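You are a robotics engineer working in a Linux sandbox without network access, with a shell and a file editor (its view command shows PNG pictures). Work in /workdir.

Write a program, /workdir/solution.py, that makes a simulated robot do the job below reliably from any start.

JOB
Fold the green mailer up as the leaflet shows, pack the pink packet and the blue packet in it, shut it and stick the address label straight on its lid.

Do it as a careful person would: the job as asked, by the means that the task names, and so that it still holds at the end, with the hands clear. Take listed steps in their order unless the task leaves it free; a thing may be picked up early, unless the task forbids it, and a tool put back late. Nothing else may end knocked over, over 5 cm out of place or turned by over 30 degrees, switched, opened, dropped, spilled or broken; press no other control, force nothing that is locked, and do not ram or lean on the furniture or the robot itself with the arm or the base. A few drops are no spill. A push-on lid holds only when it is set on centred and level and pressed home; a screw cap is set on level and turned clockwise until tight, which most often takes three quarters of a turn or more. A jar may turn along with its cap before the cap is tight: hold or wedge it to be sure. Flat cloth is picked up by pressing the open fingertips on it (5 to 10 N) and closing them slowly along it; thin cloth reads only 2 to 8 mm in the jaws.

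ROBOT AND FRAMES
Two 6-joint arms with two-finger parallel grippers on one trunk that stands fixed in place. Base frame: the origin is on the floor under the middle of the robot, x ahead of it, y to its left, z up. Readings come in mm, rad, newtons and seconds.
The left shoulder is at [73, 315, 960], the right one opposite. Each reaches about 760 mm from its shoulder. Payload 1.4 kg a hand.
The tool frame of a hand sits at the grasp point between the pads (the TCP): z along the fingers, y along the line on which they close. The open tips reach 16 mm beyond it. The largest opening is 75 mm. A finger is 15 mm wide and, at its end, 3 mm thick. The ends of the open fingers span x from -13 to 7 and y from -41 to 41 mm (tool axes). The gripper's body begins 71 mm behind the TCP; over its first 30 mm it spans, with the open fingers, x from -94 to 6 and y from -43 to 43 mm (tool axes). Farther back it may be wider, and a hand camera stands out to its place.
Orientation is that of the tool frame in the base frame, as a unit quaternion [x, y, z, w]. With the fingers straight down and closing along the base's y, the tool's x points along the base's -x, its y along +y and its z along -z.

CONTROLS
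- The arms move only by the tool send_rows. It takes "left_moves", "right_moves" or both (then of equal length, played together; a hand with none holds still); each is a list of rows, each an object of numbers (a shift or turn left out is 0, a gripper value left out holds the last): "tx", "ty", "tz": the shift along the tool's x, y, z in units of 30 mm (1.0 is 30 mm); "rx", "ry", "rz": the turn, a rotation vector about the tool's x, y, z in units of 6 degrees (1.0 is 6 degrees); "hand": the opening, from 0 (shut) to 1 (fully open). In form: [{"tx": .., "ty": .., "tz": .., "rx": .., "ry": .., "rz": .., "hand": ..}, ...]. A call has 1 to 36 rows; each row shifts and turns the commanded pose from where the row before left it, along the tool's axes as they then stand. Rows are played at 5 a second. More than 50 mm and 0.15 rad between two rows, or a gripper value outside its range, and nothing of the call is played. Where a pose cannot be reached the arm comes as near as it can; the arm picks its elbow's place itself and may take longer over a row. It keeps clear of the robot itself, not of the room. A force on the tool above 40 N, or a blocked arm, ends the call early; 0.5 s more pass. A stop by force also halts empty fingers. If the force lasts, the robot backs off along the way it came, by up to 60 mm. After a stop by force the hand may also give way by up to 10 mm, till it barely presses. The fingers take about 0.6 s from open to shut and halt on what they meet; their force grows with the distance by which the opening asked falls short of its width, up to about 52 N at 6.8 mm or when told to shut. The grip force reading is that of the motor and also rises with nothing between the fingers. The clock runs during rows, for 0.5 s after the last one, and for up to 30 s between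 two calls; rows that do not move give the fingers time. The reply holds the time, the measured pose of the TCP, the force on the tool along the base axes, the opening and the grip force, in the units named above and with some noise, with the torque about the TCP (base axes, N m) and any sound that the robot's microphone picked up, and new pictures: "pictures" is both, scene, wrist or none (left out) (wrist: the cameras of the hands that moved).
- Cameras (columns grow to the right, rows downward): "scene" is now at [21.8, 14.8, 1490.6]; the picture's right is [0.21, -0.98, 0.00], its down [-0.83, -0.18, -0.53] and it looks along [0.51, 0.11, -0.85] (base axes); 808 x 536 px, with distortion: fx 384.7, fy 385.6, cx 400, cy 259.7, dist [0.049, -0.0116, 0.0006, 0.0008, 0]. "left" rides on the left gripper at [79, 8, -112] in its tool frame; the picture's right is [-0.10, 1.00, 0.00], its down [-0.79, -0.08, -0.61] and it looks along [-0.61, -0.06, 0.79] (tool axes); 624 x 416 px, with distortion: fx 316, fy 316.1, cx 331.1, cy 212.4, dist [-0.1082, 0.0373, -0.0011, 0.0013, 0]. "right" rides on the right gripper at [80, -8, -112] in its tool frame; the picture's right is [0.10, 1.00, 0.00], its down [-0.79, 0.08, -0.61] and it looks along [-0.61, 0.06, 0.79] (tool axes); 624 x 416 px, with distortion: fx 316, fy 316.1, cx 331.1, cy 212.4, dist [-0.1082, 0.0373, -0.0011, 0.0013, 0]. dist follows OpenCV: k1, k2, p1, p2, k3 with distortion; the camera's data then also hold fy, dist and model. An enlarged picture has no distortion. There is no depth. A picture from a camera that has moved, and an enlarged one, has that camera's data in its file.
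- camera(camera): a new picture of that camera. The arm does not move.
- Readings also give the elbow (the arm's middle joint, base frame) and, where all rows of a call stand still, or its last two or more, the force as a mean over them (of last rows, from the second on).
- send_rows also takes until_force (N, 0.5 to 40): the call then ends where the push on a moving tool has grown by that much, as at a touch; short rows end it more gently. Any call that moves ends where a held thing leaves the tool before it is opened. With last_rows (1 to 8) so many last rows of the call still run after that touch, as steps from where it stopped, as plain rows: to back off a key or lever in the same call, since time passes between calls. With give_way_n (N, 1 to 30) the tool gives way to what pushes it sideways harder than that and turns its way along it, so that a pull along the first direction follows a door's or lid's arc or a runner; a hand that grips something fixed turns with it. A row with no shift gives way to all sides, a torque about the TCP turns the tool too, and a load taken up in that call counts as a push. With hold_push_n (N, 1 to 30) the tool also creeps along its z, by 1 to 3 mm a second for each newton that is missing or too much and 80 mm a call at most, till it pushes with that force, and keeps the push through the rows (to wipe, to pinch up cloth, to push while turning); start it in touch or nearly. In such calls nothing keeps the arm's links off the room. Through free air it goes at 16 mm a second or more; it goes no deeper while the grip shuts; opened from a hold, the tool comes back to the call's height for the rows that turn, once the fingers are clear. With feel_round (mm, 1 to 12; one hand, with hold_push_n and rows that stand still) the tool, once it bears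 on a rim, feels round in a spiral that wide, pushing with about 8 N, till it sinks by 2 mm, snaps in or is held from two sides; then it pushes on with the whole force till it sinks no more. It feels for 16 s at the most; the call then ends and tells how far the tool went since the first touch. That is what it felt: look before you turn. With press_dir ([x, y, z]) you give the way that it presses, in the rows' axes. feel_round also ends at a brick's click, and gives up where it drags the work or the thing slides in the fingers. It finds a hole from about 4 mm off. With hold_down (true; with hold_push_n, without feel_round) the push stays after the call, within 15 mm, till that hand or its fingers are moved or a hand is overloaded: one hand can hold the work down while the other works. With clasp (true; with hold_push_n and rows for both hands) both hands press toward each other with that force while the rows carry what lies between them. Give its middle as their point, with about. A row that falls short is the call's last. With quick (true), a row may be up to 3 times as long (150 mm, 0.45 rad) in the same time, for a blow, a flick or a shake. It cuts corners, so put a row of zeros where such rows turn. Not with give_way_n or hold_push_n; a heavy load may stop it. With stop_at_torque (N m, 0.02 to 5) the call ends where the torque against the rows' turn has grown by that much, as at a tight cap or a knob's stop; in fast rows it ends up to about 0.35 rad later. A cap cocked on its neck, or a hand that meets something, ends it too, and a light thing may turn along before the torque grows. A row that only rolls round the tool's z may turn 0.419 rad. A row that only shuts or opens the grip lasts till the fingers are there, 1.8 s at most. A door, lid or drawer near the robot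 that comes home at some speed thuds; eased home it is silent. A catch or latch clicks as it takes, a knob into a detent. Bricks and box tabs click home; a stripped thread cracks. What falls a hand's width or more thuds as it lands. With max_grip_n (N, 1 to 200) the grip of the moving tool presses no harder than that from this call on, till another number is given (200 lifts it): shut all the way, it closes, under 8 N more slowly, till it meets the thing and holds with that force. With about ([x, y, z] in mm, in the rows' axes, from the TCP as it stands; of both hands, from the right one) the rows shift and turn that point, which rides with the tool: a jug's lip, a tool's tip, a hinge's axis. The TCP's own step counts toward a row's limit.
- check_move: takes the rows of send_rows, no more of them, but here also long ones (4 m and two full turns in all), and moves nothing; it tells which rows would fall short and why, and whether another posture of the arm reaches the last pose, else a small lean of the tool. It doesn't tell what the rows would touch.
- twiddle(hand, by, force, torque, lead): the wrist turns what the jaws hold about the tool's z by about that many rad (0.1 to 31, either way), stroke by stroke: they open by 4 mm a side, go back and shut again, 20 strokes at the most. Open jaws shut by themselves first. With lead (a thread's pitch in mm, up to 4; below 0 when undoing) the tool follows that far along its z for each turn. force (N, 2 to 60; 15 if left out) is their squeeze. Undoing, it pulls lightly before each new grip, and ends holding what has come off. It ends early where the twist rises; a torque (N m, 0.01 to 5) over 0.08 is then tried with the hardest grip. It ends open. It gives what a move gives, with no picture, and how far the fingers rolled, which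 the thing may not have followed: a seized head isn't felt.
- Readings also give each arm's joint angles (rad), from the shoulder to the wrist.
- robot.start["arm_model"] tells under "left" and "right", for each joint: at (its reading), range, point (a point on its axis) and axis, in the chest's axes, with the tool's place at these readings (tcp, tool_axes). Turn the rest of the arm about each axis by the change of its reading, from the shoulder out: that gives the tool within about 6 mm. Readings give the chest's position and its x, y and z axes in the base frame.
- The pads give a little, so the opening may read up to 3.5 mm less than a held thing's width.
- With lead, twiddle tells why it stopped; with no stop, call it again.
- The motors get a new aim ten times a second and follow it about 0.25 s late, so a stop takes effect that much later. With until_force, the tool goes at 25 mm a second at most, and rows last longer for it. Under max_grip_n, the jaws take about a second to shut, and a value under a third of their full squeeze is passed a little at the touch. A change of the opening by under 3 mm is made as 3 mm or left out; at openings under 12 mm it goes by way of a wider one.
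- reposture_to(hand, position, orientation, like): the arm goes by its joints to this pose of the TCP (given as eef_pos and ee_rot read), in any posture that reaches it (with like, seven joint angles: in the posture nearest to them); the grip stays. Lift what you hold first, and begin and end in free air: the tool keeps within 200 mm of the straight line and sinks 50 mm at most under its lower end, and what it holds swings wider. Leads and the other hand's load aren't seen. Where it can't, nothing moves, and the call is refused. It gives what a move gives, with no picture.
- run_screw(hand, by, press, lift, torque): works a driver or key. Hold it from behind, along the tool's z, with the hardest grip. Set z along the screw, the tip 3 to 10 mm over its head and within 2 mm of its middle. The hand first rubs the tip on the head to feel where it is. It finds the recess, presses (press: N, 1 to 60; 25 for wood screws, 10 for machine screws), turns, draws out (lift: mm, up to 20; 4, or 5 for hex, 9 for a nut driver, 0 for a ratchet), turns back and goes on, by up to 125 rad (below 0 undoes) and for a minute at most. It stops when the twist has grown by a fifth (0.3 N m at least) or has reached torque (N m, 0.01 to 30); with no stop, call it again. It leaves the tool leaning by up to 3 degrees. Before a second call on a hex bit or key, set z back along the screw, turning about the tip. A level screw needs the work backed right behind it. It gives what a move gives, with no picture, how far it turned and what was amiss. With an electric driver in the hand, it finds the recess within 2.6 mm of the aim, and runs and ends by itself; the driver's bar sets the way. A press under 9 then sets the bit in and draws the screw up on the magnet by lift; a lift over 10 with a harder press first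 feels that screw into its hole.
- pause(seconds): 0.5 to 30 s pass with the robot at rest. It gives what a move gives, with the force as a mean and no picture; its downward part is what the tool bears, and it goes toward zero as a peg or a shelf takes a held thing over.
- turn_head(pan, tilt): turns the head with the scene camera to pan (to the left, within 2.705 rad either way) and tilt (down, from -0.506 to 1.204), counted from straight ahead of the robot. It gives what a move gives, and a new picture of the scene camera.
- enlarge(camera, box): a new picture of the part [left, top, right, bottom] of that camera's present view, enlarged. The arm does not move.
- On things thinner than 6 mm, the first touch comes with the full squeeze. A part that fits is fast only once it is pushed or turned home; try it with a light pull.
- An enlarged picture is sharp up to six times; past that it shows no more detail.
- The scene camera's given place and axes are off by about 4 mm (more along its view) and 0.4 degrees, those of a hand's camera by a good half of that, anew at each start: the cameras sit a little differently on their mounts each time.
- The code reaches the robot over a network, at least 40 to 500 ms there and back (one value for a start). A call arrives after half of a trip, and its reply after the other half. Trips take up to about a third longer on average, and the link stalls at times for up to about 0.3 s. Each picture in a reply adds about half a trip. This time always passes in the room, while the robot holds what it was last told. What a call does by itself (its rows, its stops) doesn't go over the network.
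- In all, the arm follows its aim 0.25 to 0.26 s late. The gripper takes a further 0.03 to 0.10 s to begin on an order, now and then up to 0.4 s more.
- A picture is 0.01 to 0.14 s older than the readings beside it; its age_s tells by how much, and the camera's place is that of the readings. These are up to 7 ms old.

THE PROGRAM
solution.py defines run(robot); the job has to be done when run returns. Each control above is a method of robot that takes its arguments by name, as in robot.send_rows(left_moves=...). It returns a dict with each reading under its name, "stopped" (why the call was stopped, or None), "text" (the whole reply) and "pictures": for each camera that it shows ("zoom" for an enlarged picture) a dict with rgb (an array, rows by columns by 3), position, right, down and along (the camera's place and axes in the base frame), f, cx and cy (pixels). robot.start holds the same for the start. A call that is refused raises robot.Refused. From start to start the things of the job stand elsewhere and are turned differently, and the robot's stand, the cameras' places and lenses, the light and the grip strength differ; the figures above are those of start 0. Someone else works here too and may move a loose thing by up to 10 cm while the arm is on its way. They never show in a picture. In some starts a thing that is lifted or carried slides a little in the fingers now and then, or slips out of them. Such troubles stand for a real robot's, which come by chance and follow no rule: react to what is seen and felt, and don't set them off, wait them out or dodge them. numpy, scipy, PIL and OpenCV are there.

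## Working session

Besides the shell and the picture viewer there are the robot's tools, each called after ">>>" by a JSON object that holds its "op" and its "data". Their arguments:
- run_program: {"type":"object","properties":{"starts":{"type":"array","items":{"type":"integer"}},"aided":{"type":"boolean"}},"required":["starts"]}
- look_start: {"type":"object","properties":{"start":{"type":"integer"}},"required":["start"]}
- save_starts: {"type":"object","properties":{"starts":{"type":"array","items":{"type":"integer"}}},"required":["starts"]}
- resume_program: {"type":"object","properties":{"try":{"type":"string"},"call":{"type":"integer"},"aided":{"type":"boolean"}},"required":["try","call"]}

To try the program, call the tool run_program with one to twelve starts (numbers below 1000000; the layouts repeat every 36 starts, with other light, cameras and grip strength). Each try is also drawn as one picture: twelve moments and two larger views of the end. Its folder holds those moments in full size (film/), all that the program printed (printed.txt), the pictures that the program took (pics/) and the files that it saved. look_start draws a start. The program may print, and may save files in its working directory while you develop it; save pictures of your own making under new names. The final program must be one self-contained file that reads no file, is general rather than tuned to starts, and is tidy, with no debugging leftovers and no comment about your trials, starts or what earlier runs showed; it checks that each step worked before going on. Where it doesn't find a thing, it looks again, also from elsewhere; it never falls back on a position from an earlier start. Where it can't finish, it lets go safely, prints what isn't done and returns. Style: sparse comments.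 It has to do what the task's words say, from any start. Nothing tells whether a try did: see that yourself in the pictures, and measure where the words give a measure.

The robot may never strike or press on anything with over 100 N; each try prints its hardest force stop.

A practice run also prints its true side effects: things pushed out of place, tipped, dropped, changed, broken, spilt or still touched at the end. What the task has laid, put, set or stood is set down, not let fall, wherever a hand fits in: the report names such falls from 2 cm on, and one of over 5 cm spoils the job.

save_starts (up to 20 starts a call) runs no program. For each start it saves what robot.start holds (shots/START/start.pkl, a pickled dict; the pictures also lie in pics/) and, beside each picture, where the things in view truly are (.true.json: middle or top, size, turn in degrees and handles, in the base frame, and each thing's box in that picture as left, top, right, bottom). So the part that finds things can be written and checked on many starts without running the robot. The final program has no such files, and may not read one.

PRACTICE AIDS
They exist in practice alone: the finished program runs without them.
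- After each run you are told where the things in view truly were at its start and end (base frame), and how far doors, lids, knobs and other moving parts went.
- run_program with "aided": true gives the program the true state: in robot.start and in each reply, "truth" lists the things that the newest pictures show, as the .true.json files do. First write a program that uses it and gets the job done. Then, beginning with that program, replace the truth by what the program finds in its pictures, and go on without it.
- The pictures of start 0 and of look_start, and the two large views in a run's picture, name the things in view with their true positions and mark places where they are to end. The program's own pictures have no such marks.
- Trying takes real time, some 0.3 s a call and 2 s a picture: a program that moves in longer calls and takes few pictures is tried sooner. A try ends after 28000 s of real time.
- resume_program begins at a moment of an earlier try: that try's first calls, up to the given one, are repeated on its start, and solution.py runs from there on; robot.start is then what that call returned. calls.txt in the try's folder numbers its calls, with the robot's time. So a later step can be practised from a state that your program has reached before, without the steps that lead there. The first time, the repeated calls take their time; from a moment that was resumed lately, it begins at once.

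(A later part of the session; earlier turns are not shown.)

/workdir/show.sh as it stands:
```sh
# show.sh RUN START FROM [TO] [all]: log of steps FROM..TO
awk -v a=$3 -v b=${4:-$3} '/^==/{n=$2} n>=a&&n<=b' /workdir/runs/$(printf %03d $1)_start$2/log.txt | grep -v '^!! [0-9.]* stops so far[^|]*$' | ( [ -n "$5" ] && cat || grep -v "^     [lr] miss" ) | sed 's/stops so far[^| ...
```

```bash
cd /workdir && cat src/lid.py src/main.py src/dev3.py
```

```text
class Closer(Folder):
    """Packs and shuts the box."""

    def __init__(self, robot):
        super().__init__(robot)
        self.packed = {}

    def pack(self, colour):
        def course(lean, v, u):
            slot = self.place @ frame(turn([0, -side, 0], lean) @ turn(UP, 90), [side * u, v, CARD + 8 + 25 * sin(lean)])
            over = shifted(slot, 76 * slot[:3, 2])
            beside = self.place @ frame(turn(UP, 90), [math.copysign(205, apply(inverse(self.place), start[:3, 3])[0]), 0, 35])
            return [beside, shifted(blend(beside, over, 0.35), 40 * UP)] * (not inside) + [over, blend(over, slot, 0.7), slot]

        self.rest()
        self.look()
        start = self.find(colour)
        inside = self.in_box(start)
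        side, u = (-1, 57 - max(self.packed.values())) if self.packed else (1, 35)
        if not (self.packed and self.in_box(start, 68)):
            self.carry(colour, course, [(8, 0, 16), (4, 0, 9), (u, u - 1, u + 1)], self.plan if inside else self.prepare)
            self.look()
        if not self.in_box(self.loose[colour]):
            raise Failed(f"the {colour} packet is not in the mailer")
        self.packed[colour] = np.clip(apply(inverse(self.place), self.loose[colour][:3, 3])[0], 27, 38)
        del self.loose[colour]
        self.furnish()

    def present(self, what, side, make, ranges):
        """Plan a step along with the place of the box, and bring the box there with the hand that is to hold it."""
        def holder(*grip):
            return {self.hand(side): self.front_grip(self.place, {}, *grip, side)._replace(force=-6 * UP)}

        def stages(*settings):
            first, self.place = self.stage(holder(*settings[3:5])), self.spot(*settings[:3])
            later, self.place = make(holder(*settings[3:5]), *settings[5:]), first.place
            return [first, *later]

        ranges = [*SPOT[:2], (15 * side, -45, 45), (10, -20, 40), (30, 0, 45), *ranges]
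        settings = self.plan(what, stages, ranges, [(0, y, *(liked for liked, _, _ in ranges[2:])) for y in (-170 * side, 100 * side)])
        self.slide(self.spot(*settings[:3]), side, *settings[3:5])
        self.glide(holder(*settings[3:5]), rows=3)
        self.glance()
        return settings[5:]

    def crease(self, flap, side):
        """Take a flap of the lid by its faces and twist it about its crease."""
        arm = self.hand(side)

        def twisted(angle, u, v, slant, ahead):
            angles = {**self.angles, flap: angle}
            pose = panel_pose(flap, angles) @ gripping(side * u, v, 90 + side * (90 + slant), -side)
            return Touch(self.place @ tipped(pose[:3, 3], crease_line(flap, angles)[1], max(0, ahead - angle)) @ pose, on=(flap,))

        def stages(holder, *grip):
            states = [(start, 60, 45), (start, 60, 0), (102, 0, 0), (56, 24, 0), (56, 24, 45)]
            touches = [twisted(angle, *grip) for angle, _, _ in states]
            return [self.stage({arm: backed(t, -away * t.pose[:3, 2], opening=opening), **holder}, {flap: angle})
                    for t, (angle, opening, away) in zip(touches, states)]

        start = self.angles[flap]
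        spot = [(30, 0, 48), (268, 260, 276), (60, 5, 90)] if flap == "tuck" else [(103, 97, 108), (190, 170, 200), (30, -10, 70)]
        grip = self.present("crease a flap of the lid", -side, stages, spot + [(0, 0, 35)])
        flat = twisted(start, *grip)
        self.grasp(arm, flat, -45 * flat.pose[:3, 2], 60)
        self.glide(*[{arm: twisted(angle, *grip)} for angle in np.linspace(start, 102, 11)])
        self.snap("twisted")
        self.robot.pause(seconds=3)
        self.glide(*[{arm: twisted(angle, *grip)} for angle in (87, 71, 56)])
        self.angles[flap] = 55
        self.leave(arm, -45 * arm.goal[:3, 2], 24)
        self.rest(arm)
        self.leave(self.hand(-side), 65 * UP, 24)

    def clamping(self, side, lid, u, v, slant, opening=0.0, place=None):
        """The hand on the lid and a wing that is folded onto it, one finger lying against the lid."""
        angles, place = {**self.angles, "lid": lid, ("wing", side): 172}, self.place if place is None else place
        grip = shifted(gripping(side * u, v, 90 + side * (90 + slant), -side), max(2, opening / 2 - 4) * UP)
        return self.stage({self.hand(side): Touch(place @ panel_pose("lid", angles) @ grip, opening, on=("lid", ("wing", side)))}, angles, place)

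    def unclamping(self, side, lid, grip, place=None):
        stage = self.clamping(side, lid, *grip, 60, place)
        return [stage._replace(hands={arm: backed(t, k * side * stage.place[:3, 0]) for arm, t in stage.hands.items()}) for k in (0, 55)]

    def flatten_wing(self, side):
        """Fold a creased wing right onto the lid, so that it will stay past the square. The left hand also bends the lid forward."""
        arm, other, lid = self.hand(side), self.hand(-side), self.angles["lid"]

        def pushing(away, force, *grip):
            outward = side * self.place[:3, 0]
            return {arm: backed(self.clamping(side, lid, *grip).hands[arm], away * outward, opening=64, force=-force * outward)}

        def stages(holder, *grip):
            pushes = [self.clamping(side, lid, *grip)._replace(hands={**pushing(away, 0, *grip), **holder}) for away in (68, 0)]
            return [*pushes, self.clamping(side, lid if side > 0 else 45, *grip)]

        grip = self.present("flatten a wing", -side, stages, [(44, 38, 48), (190, 176, 200), (0, -30, 30)])
        self.travel(arm, pushing(68, 0, *grip)[arm])
        self.glide(*[pushing(*state, *grip) for state in ((54, 0), (27, 3.5), (0, 2.5))], step=7)
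        self.snap("pushed")
        self.hold(arm, 1, 0)
        self.glide(self.clamping(side, lid, *grip).hands, rows=2)
        if not 4 < arm.opening < 12:
            raise Failed("a wing did not fold")
        self.angles["wing", side] = 100
        if side < 0:
            self.leave(other, 65 * UP, 24)
            self.rest(other)
            self.swing_lid(grip)
        self.glide(*[stage.hands for stage in self.unclamping(side, self.angles["lid"], grip)], rows=8)
        if side > 0:
            self.leave(other, 65 * UP, 24)

    def swing_lid(self, grip):
        left, angles = self.left, np.linspace(self.angles["lid"], 45, 12)
        self.glide(*[{left: self.clamping(-1, angle, *grip).hands[left]._replace(force=-2.5 * UP)} for angle in angles])
        self.snap("swung")
        self.robot.pause(seconds=4)
        spot = self.plan("let the lid go", lambda *s: self.unclamping(-1, 16, grip, self.spot(*s)), [*SPOT[:2], (28, 0, 45)])
        self.glide(*[self.clamping(-1, angle, *grip).hands for angle in (36, 26, 16)])
        self.place, self.angles["lid"] = self.spot(*spot), 16
        self.glide(self.clamping(-1, 16, *grip).hands, rows=8)

    def shut_lid(self):
        """With the left hand as a stop behind the box, one right finger bends the tuck in and the other lowers the lid."""
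        left, right = self.arms
        lid, rest = self.angles["lid"], self.angles["tuck"]

        def stopping(u, *lean):
            return Touch(self.place @ posed(leaning(*lean, -1), [u, 63, 44]), on=("back", "lid"))

        def tucking(angle, tuck, depth, u, lean, back):
            moments = {"lid": 0.6 * crease_moment("lid", angle, lid) + np.interp(angle, [43, 62], [0, 240]), "tuck": 0.85 * crease_moment("tuck", tuck, rest)}
            touch = self.nudging({"lid": angle, "tuck": tuck}, "tuck", u, depth, turn([-1, 0, 0], back) @ leaning(lean, 0, 90), 50, 1, 2, moments)
            touch = touch._replace(on=("lid", "tuck"))
            return touch._replace(axes=touch.axes[[1, 0, 2]], free=1) if tuck > 105 else touch

        def shutting(angle, push, u, lean, back):
            touch = self.nudging({"lid": angle}, "lid", u, 26, turn([-1, 0, 0], back) @ leaning(lean, 0, 90), 72, -1, 2)
            return touch._replace(force=-push * UP, on=("lid", "tuck"))

        def stages(*settings):
            hand, stop = settings[:3], stopping(settings[0], *settings[3:])
            first = self.stage({right: backed(tucking(*course[0], *hand), 30 * UP), left: backed(stop, 25 * self.place[:3, 1] + 15 * UP)})
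            later = [self.stage({right: tucking(*state, *hand), left: stop}, {"lid": state[0], "tuck": state[1]}) for state in course[3::4]]
            return [first, *later, self.stage({right: shutting(90, 12, *hand)}, {"lid": 90, "tuck": 90})]

        course = [(*state, 11) for state in [*np.linspace((lid, rest), (40, rest + 14), 4), (42, 82), (44, 92), (45, 102)]]
        course += [(46, 112, 14), (52, 112, 16), (59, 112, 18), (65, 112, 18), (69, 110, 18)]
        settings = self.prepare("shut the lid", stages, [(18, 14, 30), (20, 0, 45), (-26, -40, -15), (55, 20, 75), (25, 10, 50), (80, -90, 130)])
        hand, stop, behind = settings[:3], stopping(settings[0], *settings[3:]), self.place[:3, 1]
        self.approach(left, stop, 25 * behind + 15 * UP, self.glance)
        self.glance()
        self.approach(right, backed(tucking(*course[0], *hand), 8 * UP), 30 * UP)
        steps = [{right: tucking(*state, *hand)} for state in course]
        self.guide(steps[:5], limit=1)
        self.glide({left: stop._replace(force=-4 * behind), **steps[5]}, rows=4)
        self.snap("tuck", "right")
        self.glide(steps[6], rows=3)
        self.guide(steps[7:], limit=4, give=2)
        self.snap("tuck", "right")
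        self.angles["lid"], self.angles["tuck"] = 70, 102
        self.glide({left: backed(stop, 6 * behind), right: shutting(70, 3, *hand)}, rows=5)
        self.snap("free", "right")
        self.guide([{right: shutting(angle, 4, *hand)} for angle in (78, 84, 89)], limit=6)
        self.angles["lid"], self.angles["tuck"] = 85, 93
        self.push_home(right, shutting(90, 0, *hand))
        self.leave(left, 25 * behind + 15 * UP)

    def push_home(self, arm, touch):
        for push in (12, 17, 22):
            self.glide({arm: touch._replace(force=-push * UP)}, rows=4)
            self.take(self.robot.pause(seconds=8))
            self.snap("pressed", arm.name)
            self.noted("home", arm.miss(touch.at), arm.force)
            if arm.miss(touch.at)[2] > -4:
                self.angles.update(dict.fromkeys(["lid", "tuck", ("wing", 1), ("wing", -1)], 90))
                break
        self.leave(arm, 70 * UP)

    def press_lid(self):
        def pressing(side, *lean):
            return {self.hand(side): Touch(self.place @ posed(leaning(*lean, side), [0, -30, 68]), force=-8 * UP, on=("lid", "tuck"))}

        settings = self.plan("press the lid", lambda *s: [self.stage(pressing(*s))], PIN[1:], ways=[(1,), (-1,)])
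        (arm, touch), = pressing(*settings).items()
        self.travel(arm, backed(touch, 70 * UP))
        self.glide({arm: touch}, step=5)
        self.push_home(arm, touch)
SIDES = {1: "right", -1: "left"}


class Worker(Labeller):
    def __init__(self, robot):
        super().__init__(robot)
        self.tries = Counter()

    def remaining(self):
        """The steps still to be done, each with its name and the creases that it works on, or None if the next follows at once."""
        angles = self.angles
        if not self.sightings:
            yield "find the things", self.calibrate, []
        if len(self.contacts) < 2:
            yield "lay the blank out", self.lay_out, []
        if angles["front"] < 12.5 - 1.5 * self.tries["lift the front wall"]:
            yield "lift the front wall", self.lift_front, ["front"]
        for wall, action in (("front", self.raise_front), ("back", self.raise_back)):
            if angles[wall] < 70:
                yield f"raise the {wall} wall", action, [wall, (wall + " ear", 1), (wall + " ear", -1)]
        for side in (-1, 1):
            for wall in ("back", "front"):
                if angles[wall + " ear", side] < 65 and angles["outer", side] < 15:
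                    yield f"fold the {SIDES[side]} {wall} ear", partial(self.fold_ear, wall, side), [(wall + " ear", side)]
        for side in (1, -1):
            if angles["outer", side] < 12:
                yield f"bend the {SIDES[side]} side up", partial(self.rock, side), [("outer", side)]
            if not self.locked(side):
                yield f"lock the {SIDES[side]} side", partial(self.roll_side, side), [(part, side) for part in ("outer", "top", "inner")]
        for colour in PACKETS:
            if colour not in self.packed:
                yield f"pack the {colour} packet", partial(self.pack, colour), []
        if angles["lid"] < 61:
            for side in (1, -1):
                if angles["wing", side] < 40:
                    yield f"crease the {SIDES[side]} wing", partial(self.crease, ("wing", side), side), [("wing", side)]
            if angles["tuck"] < 40:
                yield "crease the tuck flap", partial(self.crease, "tuck", -1), ["tuck"]
            for side in (1, -1):
                if angles["wing", side] < 75 or (side < 0 and angles["lid"] < 3):
                    yield f"fold the {SIDES[side]} wing in", partial(self.flatten_wing, side), ["lid"]
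            yield "tuck the lid in", self.shut_lid, ["lid", "tuck"]
        if angles["lid"] < 90:
            yield "press the lid shut", self.press_lid, ["lid"]
        if not self.label_hold:
            yield "take the label", self.take_label, None
        if not self.label_laid:
            yield "stick the label on", self.lay_label, []
        if not self.label_rubbed:
            yield "rub the label down", self.rub_label, []

    def work(self):
        while step := next(self.remaining(), None):
            name, action, creases = step
            self.tries[name] += 1
            if self.tries[name] > 5:
                raise Failed(f"five tries to {name} have failed")
            self.noted("step", name)
            try:
                action()
                if creases is None:
                    continue
                self.rest()
            except (Failed, self.robot.Refused) as failure:
                print(f"Could not {name}: {failure}.")
                self.noted("failed", failure)
                self.withdraw(*self.arms)
            self.look(*creases or [])


def run(robot):
    worker = Worker(robot)
    try:
        worker.work()
    except (Failed, robot.Refused) as failure:
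        worker.withdraw(*worker.arms)
        print(f"Stopped, as {failure}. Not done: {', '.join(name for name, _, _ in worker.remaining())}.")
import os, pickle, sys, io, zlib, time, glob, traceback
np.set_printoptions(precision=1, suppress=True, linewidth=190)
STEPSNAP=0; LOG=None; DRY=False; T0=time.time(); NSNAP=[0]; TRUTH={}
def log(*a):
    global LOG
    LOG = LOG or open('log.txt', 'w'); _print(*a, file=LOG, flush=True)
_print=print
NAMES={'front wall':'front','back wall':'back','lid':'lid','tuck flap':'tuck'}
for _w,_s in(('right',1),('left',-1)):
    for _a,_b in(('front ear',)*2,('back ear',)*2,('lid wing','wing'),('outer wall','outer'),('wall top','top'),('inner wall','inner')): NAMES[f'{_w} {_a}']=(_b,_s)
def short(k): return k if isinstance(k,str) else 'LR'[k[1]>0]+''.join(w[0] for w in k[0].split())
def true_angles(): return {v:TRUTH['green mailer '+k]['now'] for k,v in NAMES.items() if 'green mailer '+k in TRUTH}
def where(n):
    t=TRUTH.get(n); return f"{[round(c) for c in t['centre']]} {t['yaw']:.0f}"+(f" tilt {t['tilt']}" if t.get('tilt') else '') if t else '-'
def mine(T): return f"{[round(c) for c in T[:3,3]]} {heading(T):.0f}"
def told(est=None):
    o=[]
    for k,v in sorted(true_angles().items(),key=lambda kv:short(kv[0])):
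        off=est is not None and abs(est[k]-v)>3.5
        if off or abs(v)>1.5 and abs(v-90)>3: o.append('%s=%.0f'%(short(k),v)+('(%.0f)'%est[k] if off else ''))
    return ' '.join(o)
def save(tag,rgb,pts=()):
    im=np.nan_to_num(rgb)[:,:,::-1].astype(np.uint8).copy()
    for p in pts: cv2.circle(im,tuple(int(round(k)) for k in p),1,(0,0,255))
    cv2.imwrite(f's{NSNAP[0]:03d}_{tag}.jpg',im); NSNAP[0]+=1; return 's%03d'%(NSNAP[0]-1)
def snap(b,tag,cam='scene'):
    if cam=='scene':
        x,y=b.wide.project(apply(b.place,[0,20,50])); r=b.robot.enlarge(camera=cam,box=[int(x-150),int(y-110),int(x+150),int(y+90)]); cam='zoom'
    else: r=b.robot.camera(camera=cam)
    log('*',save(tag,r['pictures'][cam]['rgb']),tag,where('green mailer'),told(),'open',[a.opening for a in b.arms]); return r
def trace(b,arm,t,miss,extra): log('    ',arm.name[0],'miss',miss,'F',t.axes@t.force,'extra',extra[:t.free],'read',-t.axes@arm.force); STEPSNAP and b.snap('g',arm.name)
def worst(make,settings,room):
    w={}
    for i,st in enumerate(make(*settings)):
        for k,v in margins(st,room).items():
            if v<float(os.environ.get("SHOW",6)) and v<w.get(k,(99,))[0]: w[k]=(round(v),i)
    return w
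def planned(b,what,make,s):
    w=worst(make,s,b.room); log('  plan',what,np.array(s).round().astype(int).tolist(),w); b.drawn(what,make(*s))
    for a in b.arms:
        m,i=w.get(a.name+' joints',(9,0))
        if m<0: log('    joints',a.name,np.round(a.solve(make(*s)[i].hands[a].pose),2).tolist())
class Until(BaseException): pass
def noted(b,what,*a):
    if what=='route':
        if a[1]>12: log('  route',a[0].name,'%.0f'%a[1],[int(i) for i in a[2]])
    elif what in('find','hover'):
        n,v,T,sc=a; k=n.split()[0]; log(' ',what,save(what,v.rgb,v.project(apply(T,Shape(SOLIDS[k],pitch=8).points))),n,mine(T),'%.2f'%sc,'true',where('address label' if k=='label' else k+' packet'))
    elif what in('look','glance'):
        v,F=a; log(' ',what,save(what,v.rgb,v.project(contour(v.eye,F.place,F.angles)[0])),F.agreed,F.missed,mine(F.place),'true',where('green mailer'),told(F.angles))
    elif what=='sighting':
        v,F=a; d=gap(F.place,b.place); log('     sight',save(what,v.rgb,v.project(contour(v.eye,F.place,F.angles)[0])),F.agreed,F.missed,'%.1f %.1f'%(d[0],np.degrees(d[1])))
    elif what=='adjusted': r=a[0][len(b.errors):].reshape(-1,6); log('  adjusted max %.1f'%np.abs(b.errors).max(),'rms',np.sqrt((r**2).mean(1)))
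    elif what=='course': log('  course',[(round(c),[bearings(p).round().astype(int).tolist() for p in ps]) for c,ps in sorted(a[0],key=lambda f:f[0])][:1])
    elif what=='failed': log('FAILED',a[0]); b.snap('failed')
    elif what=='step':
        b.nstep=getattr(b,'nstep',-1)+1; checkpoint(b,a[0])
        if UNTIL and UNTIL in a[0]: raise Until
    else: log(' ',what,*[np.round(x) if not isinstance(x,str) else x for x in a])
Mover.snap=snap; Mover.trace=trace; Mover.planned=planned; Mover.noted=noted; Mover.drawn=lambda *a:None
_take=Body.take
def take(self,reply):
    odd=[l for l in reply['text'].split('\n') if not l.startswith(('t:','left_','right_','chest','head pan','taken','stops so far')) and not('joints allow' in l and '[0.0, 0.0]' not in l and '[0.0, -0.0]' not in l) and 'times;' not in l]
    if odd and reply.get('t'): log('!!',reply.get('t'),' | '.join(odd)[:300])
    return _take(self,reply)
Body.take=take
class Counted:
    def __init__(self,robot,n=0): self._r,self._n=robot,n; self.start,self.Refused=robot.start,robot.Refused
    def __getattr__(self,name):
        f=getattr(self._r,name)
        def call(**k):
            if os.path.exists('/workdir/tmp/STOP') or time.time()-T0>LIMIT: raise Until
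            self._n+=1; r=f(**k)
            if r.get('pictures') and r.get('truth'): TRUTH.clear(); TRUTH.update({t['name']:t for t in r['truth']})
            return r
        return call
class _P(pickle.Pickler):
    def persistent_id(self,o):
        if isinstance(o,Counted): return 'robot'
        if isinstance(o,type) and globals().get(o.__name__) is o and o.__module__ in(Body.__module__,Touch.__module__): return o.__name__
def checkpoint(b,name):
    f=io.BytesIO(); keep=b.reply,b.wide.rgb; b.reply={k:v for k,v in b.reply.items() if k!='pictures'}; b.seen=None; b.wide.rgb=np.zeros(b.wide.rgb.shape,bool)
    _P(f).dump(b); b.reply,b.wide.rgb=keep
    pickle.dump((b.robot._n,zlib.compress(f.getvalue())),open(f'ck_{b.nstep}.pkl','wb'))
    log('==',b.nstep,name,'| call',b.robot._n,'t',b.reply.get('t'),'real %.0f cpu %.0f'%(time.time()-T0,time.process_time()))
def restore(robot,path):
    n,blob=pickle.load(open(path,'rb')); robot=Counted(robot,n)
    class U(pickle.Unpickler):
        def persistent_load(self,k): return robot if k=='robot' else globals()[k]
    b=U(io.BytesIO(zlib.decompress(blob))).load(); b.nstep-=1; b.tries=Counter(); b.furnish(); return b
def fix(b): pass
def run(robot):
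    globals().update(print=lambda *a:None,T0=time.time())
    try:
        if RESUME:
            S=os.getcwd().split('start')[1]; r,k=RESUME.get(S) or RESUME['']; b=restore(robot,glob.glob(f'/workdir/runs/{r:03d}_start{S}/ck_{k}.pkl')[0]); fix(b)
        else: b=Worker(Counted(robot))
        b.work(); log('DONE t',b.reply.get('t'),'real %.0f cpu %.0f'%(time.time()-T0,time.process_time())); b.snap('done'); log(*[n+' '+where(n) for n in('address label','pink packet','blue packet')])
    except Until: log('UNTIL')
    except Failed as e: log('GAVE UP',e)
    except Exception: log('CRASH',traceback.format_exc()[-1500:])
    if not DRY: robot.turn_head(pan=2.5,tilt=0)
```

```bash
cd /workdir && cat src/mover.py src/plan.py
```

```text
class Mover(Body):
    """Moves the hands among the things on the table."""

    def __init__(self, robot):
        super().__init__(robot)
        self.place, self.angles, self.table, self.room = np.eye(4), dict.fromkeys(PANELS, 0.0), None, None
        self.loose, self.others = {}, []

    def furnish(self, *without):
        loose = [apply(T, SOLIDS[name]) for name, T in self.loose.items() if name not in without]
        self.room = Shape(*TRUNK.solids, *(apply(self.table, wall) for wall in WALLS), *loose, *self.others, pitch=2000)

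    def on_table(self, points):
        """How far the points lie behind the table's front edge."""
        return apply(inverse(self.table), points)[..., 0] + DEPTH

    def hand(self, side):
        return self.right if side > 0 else self.left

    def stage(self, hands, angles=None, place=None):
        return Stage(hands, self.place if place is None else place, {**self.angles, **(angles or {})})

    def best(self, make, ranges, others=(), ways=((),)):
        """The room that the best of the ways leaves, and that way (a tuple of first arguments for make) with its settings."""
        found = []
        for way in ways:
            settings, least = choose(partial(make, *way), self.room, ranges, others)
            found.append((least, [*way, *settings]))
            if least > 6:
                break
        return max(found, key=lambda f: f[0])

    def approved(self, what, make, least, settings):
        self.planned(what, make, settings)
        if least < -4:
            raise NoRoom(f"there is no room to {what}")
        return settings

    def plan(self, what, make, *choices, **more):
        return self.approved(what, make, *self.best(make, *choices, **more))

    def resting(self, arm):
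        wall = 300 - apply(inverse(self.table), [290, 300, TABLE])[1]
        return Touch(posed(attitude(-15 * arm.side, 20), [290, min(420 * arm.side, wall - 125), 1040]))

    def rest(self, *arms):
        for arm in arms or self.arms:
            if gap(arm.goal, self.resting(arm).pose)[0] > 15:
                self.travel(arm, self.resting(arm))

    def route(self, arm, touch, wanted):
        """Joint positions by which the arm gets to the pose, as clear of everything as may be."""
        other = self.hand(arm.side)
        opening = max(touch.opening, arm.grip * WIDEST)

        def spare(q):
            hands = {arm: Touch(arm.true_pose(q), opening), other: Touch(other.goal, other.grip * WIDEST)}
            found = margins(self.stage(hands), self.room)
            return np.array([found["hands"]] + [found[f"{arm.name} {name}"] for name in ("trunk", "table", "room", "fingers", "card")])

        def lack(q):
            T = arm.true_pose(q)
            needed = np.min([least - 2 + 0.2 * gap(T, end)[0] for least, end in zip(given, ends)], axis=0)
            return np.maximum(np.minimum(needed, wanted) - spare(q), 0) @ [1, 0.5, 1, 2, 0.5, 1]

        ends = [arm.goal, touch.pose]
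        poses = [shifted(T, d) for T in ends for k in (50, 120, 200) for d in (k * UP, -k * T[:3, 2], k * unit([-0.3, arm.side, 1]))]
        poses += [shifted(blend(*ends, 0.5), [x, y * arm.side, z]) for x, y, z in ((0, 0, 120), (0, 120, 80), (-80, 60, 160))]
        nodes = [arm.aim, arm.solve(touch.pose)] + [q for q in map(arm.solve, poses + [self.resting(arm).pose]) if arm.at_ease(q, 0.03)]
        given = [spare(q) for q in nodes[:2]]
        cost = np.linalg.norm((np.array(nodes)[:, None] - nodes) * [2, 2, 2, 1, 1, 1], axis=2) + 0.05
        tried = set()
        while True:
            before, way = dijkstra(cost, indices=0, return_predecessors=True)[1], [1]
            while way[0]:
                way.insert(0, before[way[0]])
            new = [leg for leg in zip(way, way[1:]) if leg not in tried]
            if not new:
                self.noted("route", arm, sum(cost[leg] for leg in zip(way, way[1:])), way)
                return [nodes[i] for i in way]
            for i, j in new:
                along = np.linspace(nodes[i], nodes[j], int(cost[i, j] / 0.09) + 3)
                cost[i, j] = cost[j, i] = cost[i, j] + (max(map(lack, along)) / 5) ** 2
                tried |= {(i, j), (j, i)}

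    def travel(self, arm, touch, clearance=24.0):
        way = self.route(arm, touch, clearance)
        path = [q for start, end in zip(way, way[1:]) for q in self.sweep(arm, start, end)]
        grips = np.where(np.arange(len(path)) < len(path) // 2, arm.grip, touch.opening / WIDEST)
        if not self.play({arm: arm.check(path)}, {arm: grips}, {arm: np.zeros((len(path), 6))}):
            raise Failed(f"the {arm.name} arm was stopped on its way")

    def glide(self, *steps, step=15.0, rows=1, **options):
        """Take the hands through these touches in straight lines, with their forces and openings."""
        arms = list(steps[0])
        paths, grips, leads = ({arm: [] for arm in arms} for _ in range(3))
        last = {arm: (arm.goal, arm.grip, arm.lead) for arm in arms}
        for hands in steps:
            sizes = [gap(last[arm][0], hands[arm].pose) for arm in arms]
            jaws = max(abs(t.opening - last[arm][1] * WIDEST) * t.force.any() for arm, t in hands.items())
            n = max(rows, *(math.ceil(max(d / step, a / 0.1, jaws / 6)) for d, a in sizes))
            for arm in arms:
                touch, (T, grip, lead) = hands[arm], last[arm]
                last[arm] = touch.pose, touch.opening / WIDEST, arm.lean(arm.solve(touch.pose), touch.force, touch.at)
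                for s in np.arange(1, n + 1) / n:
                    paths[arm] += arm.check([arm.solve(blend(T, touch.pose, s))])
                    grips[arm].append(min(1.0, max(0.0, grip + s * (last[arm][1] - grip))))
                    leads[arm].append(lead + s * (last[arm][2] - lead))
        if not self.play(paths, grips, leads, **options):
            raise Failed("a hand was stopped")

    def guide(self, steps, limit=5.0, give=5.0, tolerance=4.0, optional=0):
        """Take the hands through these touches, pressing harder or less as they lag or run ahead; the last may be optional."""
        slip = {arm: np.zeros(3) for arm in steps[0]}
        extra = {arm: np.zeros(3) for arm in steps[0]}
        sent = []
        for hands, left in zip(steps, range(len(steps))[::-1]):
            for attempt in range(3 if left else 6):
                sent.append({arm: t._replace(pose=shifted(t.pose, slip[arm] @ t.axes), force=t.force + extra[arm] @ t.axes)
                             for arm, t in hands.items()})
                try:
                    self.glide(sent[-1], rows=1 if attempt else 2)
                except Failed:
                    if left >= optional:
                        raise
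                    return self.glide(sent[-3], rows=3)
                lags = []
                for arm, t in hands.items():
                    miss, free = t.axes @ (apply(t.pose, t.at) - apply(arm.pose, t.at)), t.axes[:t.free]
                    lag = miss[:t.free] + slip[arm][:t.free]
                    slip[arm][t.free:] = np.clip(-miss[t.free:], -give, give)
                    more = 0.8 * np.linalg.solve(free @ arm.give(t.at) @ free.T + np.eye(t.free), lag) + 0.04 * lag
                    extra[arm][:t.free] = np.clip(extra[arm][:t.free] + more, -limit, limit)
                    lags.append(np.linalg.norm(lag))
                    self.trace(arm, t, miss, extra[arm])
                if max(lags) < (tolerance if left else 2.0):
                    break
            if max(lags) > 15 and left >= optional:
                raise Failed("the card does not follow the hand")

    def approach(self, arm, touch, away, check=None):
        """Bring the hand to the touch from that far away, without its force."""
        self.travel(arm, backed(touch, away))
        if check:
            check()
        self.glide(*[{arm: backed(touch, (left + 4 * touch.force.any()) * unit(away))} for left in (9, 4, 0)])
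        self.settle(arm, tries=2)

    def press(self, hands):
        (arm, touch), = hands.items()
        self.approach(arm, touch, 45 * UP)
        self.glide({arm: touch}, rows=4)

    def leave(self, arm, away, opening=None):
        touch = Touch(arm.goal, arm.grip * WIDEST)
        steps = [touch, touch] if arm.lead.any() else []
        if opening is not None:
            touch = touch._replace(opening=opening)
            steps += [touch] * 3
        for shift in strung(NONE, away, 20)[1:]:
            spare = margins(self.stage({arm: backed(touch, shift)}), self.room)
            if min(spare[arm.name + " trunk"], spare[arm.name + " room"]) < -8 or arm.slack(arm.solve(shifted(touch.pose, shift))) < -0.02:
                break
            steps.append(backed(touch, shift))
        self.glide(*[{arm: t} for t in steps or [touch]], step=20)

    def withdraw(self, *arms):
        """Let go, draw the fingers out and go to rest, as far as each of these can be done."""
        busy = [arm for arm in arms if gap(arm.goal, self.resting(arm).pose)[0] > 15]
        for arm in sorted(busy, key=lambda arm: -arm.pose[2, 3]):
            with suppress(Failed, self.robot.Refused):
                self.relax(arm)
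                gripped = arm.opening > 1
                away = np.maximum(-90 * arm.pose[:3, 2], [-90, -90, -10])
                self.leave(arm, away, min(WIDEST, arm.opening + gripped * (22 if away[2] > 45 else 55)))
        for arm in busy:
            with suppress(Failed, self.robot.Refused):
                self.travel(arm, self.resting(arm)._replace(opening=arm.grip * WIDEST))
# A hand's part in a step: it exerts force at its point `at` and may touch the panels `on` or the card within `near` of it.
# It is kept on course along the first `free` of its axes and follows the card along the others.
Touch = namedtuple("Touch", "pose opening force at on axes free near", defaults=(0.0, NONE, TIP, (), np.eye(3), 0, 0))
Stage = namedtuple("Stage", "hands place angles")
RANDOM = np.random.default_rng(0)


def turn(axis, degrees):
    return rot_exp(math.radians(degrees) * unit(axis))


def tipped(point, axis, degrees):
    return nudge(np.r_[NONE, math.radians(degrees) * unit(axis)], np.array(point, float))


def leaning(right, back, spin, side=1):
    """Fingers down in the mailer's axes, the wrist leaning right and back, the camera spun from the front to the right."""
    down = np.array([[0.0, -1, 0], [-1, 0, 0], [0, 0, -1]])
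    return rot_y(math.radians(side * right)) @ rot_x(-math.radians(back)) @ rot_z(math.radians(side * spin)) @ down


def posed(R, point, at=TIP):
    return frame(R, np.asarray(point, float) - R @ at)


def backed(touch, shift, **changes):
    return touch._replace(**{"pose": shifted(touch.pose, shift), "force": NONE, "free": 0, **changes})


def carried(touch, move):
    return touch._replace(pose=move @ touch.pose, force=move[:3, :3] @ touch.force, axes=touch.axes @ move[:3, :3].T)


def limbs(arm, q):
    """The hand's pose and points along the arm."""
    T, joints = arm.links(q + arm.offset)
    _, elbow, wrist, knuckle = apply(arm.base, joints)
    return arm.base @ T, np.array([knuckle, wrist, 0.75 * wrist + 0.25 * elbow, (wrist + elbow) / 2, elbow])


def apart(one, two):
    spare = [np.linalg.norm(one[2][:, None] - two[2], axis=2).min() - 145]
    for (shape, T, _), (other, U, limb) in ((one, two), (two, one)):
        spare += [shape.distances(apply(inverse(T) @ U, other.points)).min() - 15, shape.distances(apply(inverse(T), limb)).min() - 70]
    return min(spare)


def margins(stage, room):
    """Spare distances (mm) from joint limits, the table, the room, the card and the other hand."""
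    angles = tuple(stage.angles.items())
    card = apply(stage.place, card_points(angles))
    out = {"card room": room.distances(card[::2])[len(TRUNK.solids):].min() + 8, "card table": card[:, 2].min() - TABLE + 20}
    real, sent = [], []
    for arm, touch in stage.hands.items():
        q, shape, back = arm.solve(touch.pose), hand_shape(4 * round(touch.opening / 4)), inverse(touch.pose)
        reached, limb = limbs(arm, q)
        points = apply(touch.pose, shape.points)
        pressed = q + arm.lean(q, touch.force, touch.at) if touch.force.any() else q
        slack = 100 * min(arm.slack(q), arm.slack(pressed))
        stretch = min(arm.stretch(q), arm.stretch(pressed) + 3) - (gap(reached, touch.pose)[0] if arm.stretch(q) < 0.7 else 0)
        command, joints = arm.links(pressed)
        near = shape.distances(apply(back, card))
        if touch.on or touch.near:
            others = apply(back @ stage.place, card_points(angles, touch.on))
            near[:2] = shape.distances(others[((others - touch.at) ** 2).sum(1) > touch.near ** 2])[:2]
        out[arm.name + " joints"] = min(2 * slack, slack * math.sin(q[4]), 100 * math.sin(q[4]) - 17, stretch - 6)
        out[arm.name + " trunk"] = min(TRUNK.distances(apply(command, shape.points)).min() - 17, TRUNK.distances(joints[2:]).min() - 62)
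        out[arm.name + " table"] = points[shape.points[:, 2] < -45, 2].min() - TABLE - 8
        out[arm.name + " room"] = min(room.distances(points).min(), room.distances(limb).min() - 55)
        out[arm.name + " fingers"] = 2 * near[:2].min()
        out[arm.name + " card"] = min(near[2:].min(), np.linalg.norm(card[::6, None] - limb, axis=2).min() - 45)
        real.append((shape, touch.pose, limb))
        sent.append(real[-1] if pressed is q else (shape, *limbs(arm, pressed)))
    if len(real) == 2:
        out["hands"] = apart(*real)
        out["commands"] = apart(*sent) + 5 if any(t.force.any() for t in stage.hands.values()) else out["hands"] + 5
    return out


def choose(make, room, ranges, others=(), wanted=15.0, tries=4):
    """The settings, each given as (liked, low, high), that leave the most room in the stages that make(*settings) gives."""
    liked, low, high = np.array(ranges, float).T
    span = high - low

    def spare(x):
        return np.array([m for stage in make(*(low + (x - 1) * span)) for m in margins(stage, room).values()])

    def misfit(x):
        lack = np.maximum(wanted - spare(x), 0)
        return np.r_[lack * np.sqrt(1 + np.minimum(lack, 2 * wanted) / 4), 12 * (x - 1 - (liked - low) / span)]

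    starts = [1 + (np.array(guess) - low) / span for guess in (liked, *others)]
    best = None
    for i in range(len(starts) + tries - 1):
        x = starts[i] if i < len(starts) else min(1 + RANDOM.random((15, len(span))), key=lambda x: (misfit(x) ** 2).sum())
        fit = least_squares(misfit, np.clip(x, 1.001, 1.999), bounds=(1, 2), diff_step=0.004, max_nfev=20, ftol=0.02, xtol=0.003)
        if best is None or fit.cost < best.cost:
            best, least = fit, spare(fit.x).min()
        if least > wanted / 2:
            break
    return low + (best.x - 1) * span, least
```

```bash
cd /workdir && cat tmp/dry_a.txt; ls runs/089_start12 | head -80; W=170 sh show.sh 89 12 20 30 all | tail -70
```

```text
calls.txt
ck_20.pkl
ck_21.pkl
film
film.png
log.txt
pics
printed.txt
s000_glance.jpg
s001_glance.jpg
s002_g.jpg
s003_g.jpg
s004_g.jpg
s005_g.jpg
s006_g.jpg
s007_g.jpg
s008_g.jpg
s009_g.jpg
s010_g.jpg
s011_g.jpg
s012_tuck.jpg
s013_g.jpg
s014_g.jpg
s015_g.jpg
s016_g.jpg
s017_g.jpg
s018_g.jpg
s019_g.jpg
s020_g.jpg
s021_g.jpg
s022_g.jpg
s023_g.jpg
s024_g.jpg
s025_tuck.jpg
s026_free.jpg
s027_g.jpg
s028_g.jpg
s029_g.jpg
s030_g.jpg
s031_g.jpg
s032_pressed.jpg
s033_look.jpg
solution.py
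== 20 tuck the lid in | call 633 t 1495.8 real 0 cpu 0
  plan shut the lid [16, 27, -23, 55, 18, 96] {}
  glance s000 257 6 [383, -190, 740] -80 true [381, -192, 741] -80 Lw=103 Rw=103 lid=15 tuck=55
  glance s001 242 8 [382, -191, 740] -80 true [380, -192, 741] -80 Lw=103 Rw=103 lid=15
     r miss [ 1.5 -0.5  0.1] F [0. 0. 0.] extra [ 0.4 -0.3] read [ 1.  -0.1  0.4]
* s002 g [380, -192, 741] -80 Lw=103 Rw=103 lid=15 tuck=55 open [0.0, 49.8]
     r miss [ 1.   2.6 -0.3] F [ 0.3  0.2 -0. ] extra [0.5 0.1] read [1.6 1.4 0.6]
* s003 g [380, -192, 741] -80 Lw=103 Rw=103 lid=25 tuck=59 open [0.0, 49.8]
     r miss [-1.7 -0.2 -1.5] F [ 0.6  0.5 -0. ] extra [-0.1  0.1] read [0.5 2.7 0.4]
* s004 g [380, -192, 741] -80 Lw=103 Rw=103 lid=35 tuck=64 open [0.0, 49.8]
     r miss [-0.4 -0.4 -0.7] F [ 0.8  0.5 -0. ] extra [-0.3  0.1] read [ 1.4  1.4 -0.1]
* s005 g [380, -192, 741] -80 Lw=103 Rw=103 lid=44 tuck=67 open [0.0, 49.8]
     r miss [-0.4 -2.2 -1.3] F [1.5 0.3 0. ] extra [-0.6 -0.2] read [2.9 2.  0.6]
* s006 g [380, -192, 741] -80 Lw=103 Rw=103 lid=47 tuck=77 open [0.0, 49.8]
     r miss [-1.6 -3.  -1.5] F [1.5 0.3 0. ] extra [-1.  -0.7] read [ 2.4 -0.6  0.1]
* s007 g [380, -192, 741] -80 Lw=103 Rw=103 lid=48 tuck=78 open [0.0, 49.8]
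     r miss [-1.9 -1.9 -1.6] F [1.5 0.3 0. ] extra [-1. -1.] read [1.8 0.2 0.4]
* s008 g [381, -192, 741] -80 Lw=103 Rw=103 lid=48 tuck=78 open [0.0, 49.8]
     r miss [-2.4 -0.7 -0.2] F [1.5 0.3 0. ] extra [-1. -1.] read [ 2.3  0.1 -0.1]
* s009 g [382, -192, 741] -80 Lw=103 Rw=103 lid=47 tuck=78 open [0.0, 49.8]
     r miss [-2.1 -0.8 -1.4] F [1.5 0.3 0. ] extra [-1. -1.] read [ 2.1 -2.4 -1. ]
* s010 g [382, -192, 741] -80 Lw=103 Rw=103 lid=47 tuck=78 open [0.0, 49.8]
     r miss [-2.1 -0.8 -0.9] F [1.5 0.3 0. ] extra [-1. -1.] read [ 1.9 -1.3  0.6]
* s011 g [382, -192, 741] -80 Lw=103 Rw=103 lid=47 tuck=78 open [0.0, 49.8]
* s012 tuck [376, -193, 741] -79 Lw=103 Rw=103 lid=50 open [0.0, 49.8]
     r miss [-9.2  4.  -0.7] F [1.5 3.5 0. ] extra [-1.6] read [-0.3  5.8  0. ]
* s013 g [376, -193, 741] -79 Lw=103 Rw=103 lid=54 tuck=114 open [0.0, 49.8]
     r miss [-4.3  3.7 -0.7] F [1.5 3.5 0. ] extra [-2.4] read [0.5 4.8 1.2]
* s014 g [376, -193, 741] -79 Lw=103 Rw=103 lid=51 tuck=115 open [0.0, 50.1]
     r miss [-2.3  3.9 -0.7] F [1.5 3.5 0. ] extra [-2.8] read [-0.1  4.2  0.5]
* s015 g [376, -193, 741] -79 Lw=103 Rw=103 lid=50 tuck=115 open [0.0, 50.1]
     r miss [-1.1  3.3 -0.6] F [2.2 3.5 0. ] extra [-3.] read [ 1.6  5.3 -0.2]
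* s016 g [376, -193, 742] -79 Lw=103 Rw=103 lid=55 tuck=115 open [0.0, 50.1]
     r miss [-1.8  2.8 -1.4] F [3.1 3.6 0. ] extra [-3.4] read [ 1.9  4.3 -0.1]
* s017 g [376, -192, 741] -79 Lw=103 Rw=103 lid=62 tuck=115 open [0.0, 50.1]
     r miss [-0.1  2.8 -0.5] F [3.4 3.6 0. ] extra [-3.5] read [3.3 4.  0.7]
* s018 g [377, -192, 741] -79 Lw=103 Rw=103 lid=67 tuck=115 open [0.0, 50.1]
     r miss [ 3.4 -0.6 -0.7] F [3.3 3.5 0. ] extra [-2.5] read [6.8 5.8 1.1]
* s019 g [377, -192, 742] -79 Lw=103 Rw=103 lid=70 tuck=115 open [0.0, 50.7]
     r miss [ 3.1 -2.8 -0.7] F [3.3 3.5 0. ] extra [-1.5] read [5.5 9.3 0.3]
* s020 g [377, -192, 743] -79 tilt 2 Lw=103 Rw=103 lid=72 tuck=115 open [0.0, 50.7]
     r miss [ 2.2 -5.5 -1.1] F [3.3 3.5 0. ] extra [-0.9] read [5.6 9.2 0.5]
* s021 g [377, -192, 746] -79 tilt 4 Lw=103 Rw=103 lid=75 tuck=115 open [0.0, 50.7]
     r miss [ 2.3 -5.6 -0.9] F [3.3 3.5 0. ] extra [-0.2] read [5.5 8.2 0.5]
* s022 g [377, -192, 745] -79 tilt 4 Lw=103 Rw=103 lid=75 tuck=115 open [0.0, 50.7]
     r miss [ 2.1 -5.4 -0.4] F [3.3 3.5 0. ] extra [0.4] read [5.3 6.2 0.9]
* s023 g [378, -192, 745] -78 tilt 4 Lw=103 Rw=103 lid=75 tuck=115 open [0.0, 50.7]
     r miss [ 0.2 -5.  -0. ] F [3.3 3.5 0. ] extra [0.5] read [ 5.9  6.5 -0.2]
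* s024 g [378, -192, 745] -78 tilt 3 Lw=103 Rw=103 lid=78 tuck=115 open [0.0, 50.4]
* s025 tuck [378, -192, 745] -78 tilt 3 Lw=103 Rw=103 lid=78 tuck=115 open [0.0, 50.4]
* s026 free [358, -201, 741] -84 Lw=103 Rw=103 lid=64 tuck=102 open [0.0, 72.0]
     r miss [-8.5 -2.6  0.4] F [ 3.9 -0.8 -0. ] extra [-2.3  1. ] read [ 1.6 -1.4 -1.5]
* s027 g [353, -203, 741] -85 Lw=103 Rw=103 lid=82 tuck=97 open [0.0, 72.0]
     r miss [-9.3 -3.5 -0.2] F [ 3.9 -0.8 -0. ] extra [-4.7  2. ] read [0.7 2.5 0.5]
* s028 g [353, -203, 741] -85 Lw=103 Rw=103 lid=82 tuck=97 open [0.0, 72.0]
     r miss [-8.7 -3.8 -1.1] F [ 3.9 -0.8 -0. ] extra [-6.   2.7] read [-0.2  1.4  0. ]
* s029 g [353, -203, 741] -85 Lw=103 Rw=103 lid=82 tuck=97 open [0.0, 72.0]
     r miss [-2.1 -2.1 -1.2] F [ 4.  -0.4 -0. ] extra [-6.   2.6] read [ 2.1 -0.   0.1]
* s030 g [353, -203, 741] -85 Lw=103 Rw=103 lid=83 tuck=96 open [0.0, 72.0]
     r miss [-0.  -1.4 -1. ] F [ 4.  -0.1 -0. ] extra [-5.7  2.2] read [2.4 1.  0.3]
* s031 g [353, -203, 741] -85 Lw=103 Rw=103 open [0.0, 72.0]
* s032 pressed [353, -203, 741] -85 Lw=103 Rw=103 open [0.0, 72.2]
  home [3. 0. 3.] [-4. -1. 17.]
  look s033 244 41 [355, -201, 740] -84 true [354, -202, 741] -85 Rw=103(90)
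== 21 take the label | call 711 t 1611.0 real 314 cpu 2
UNTIL
```

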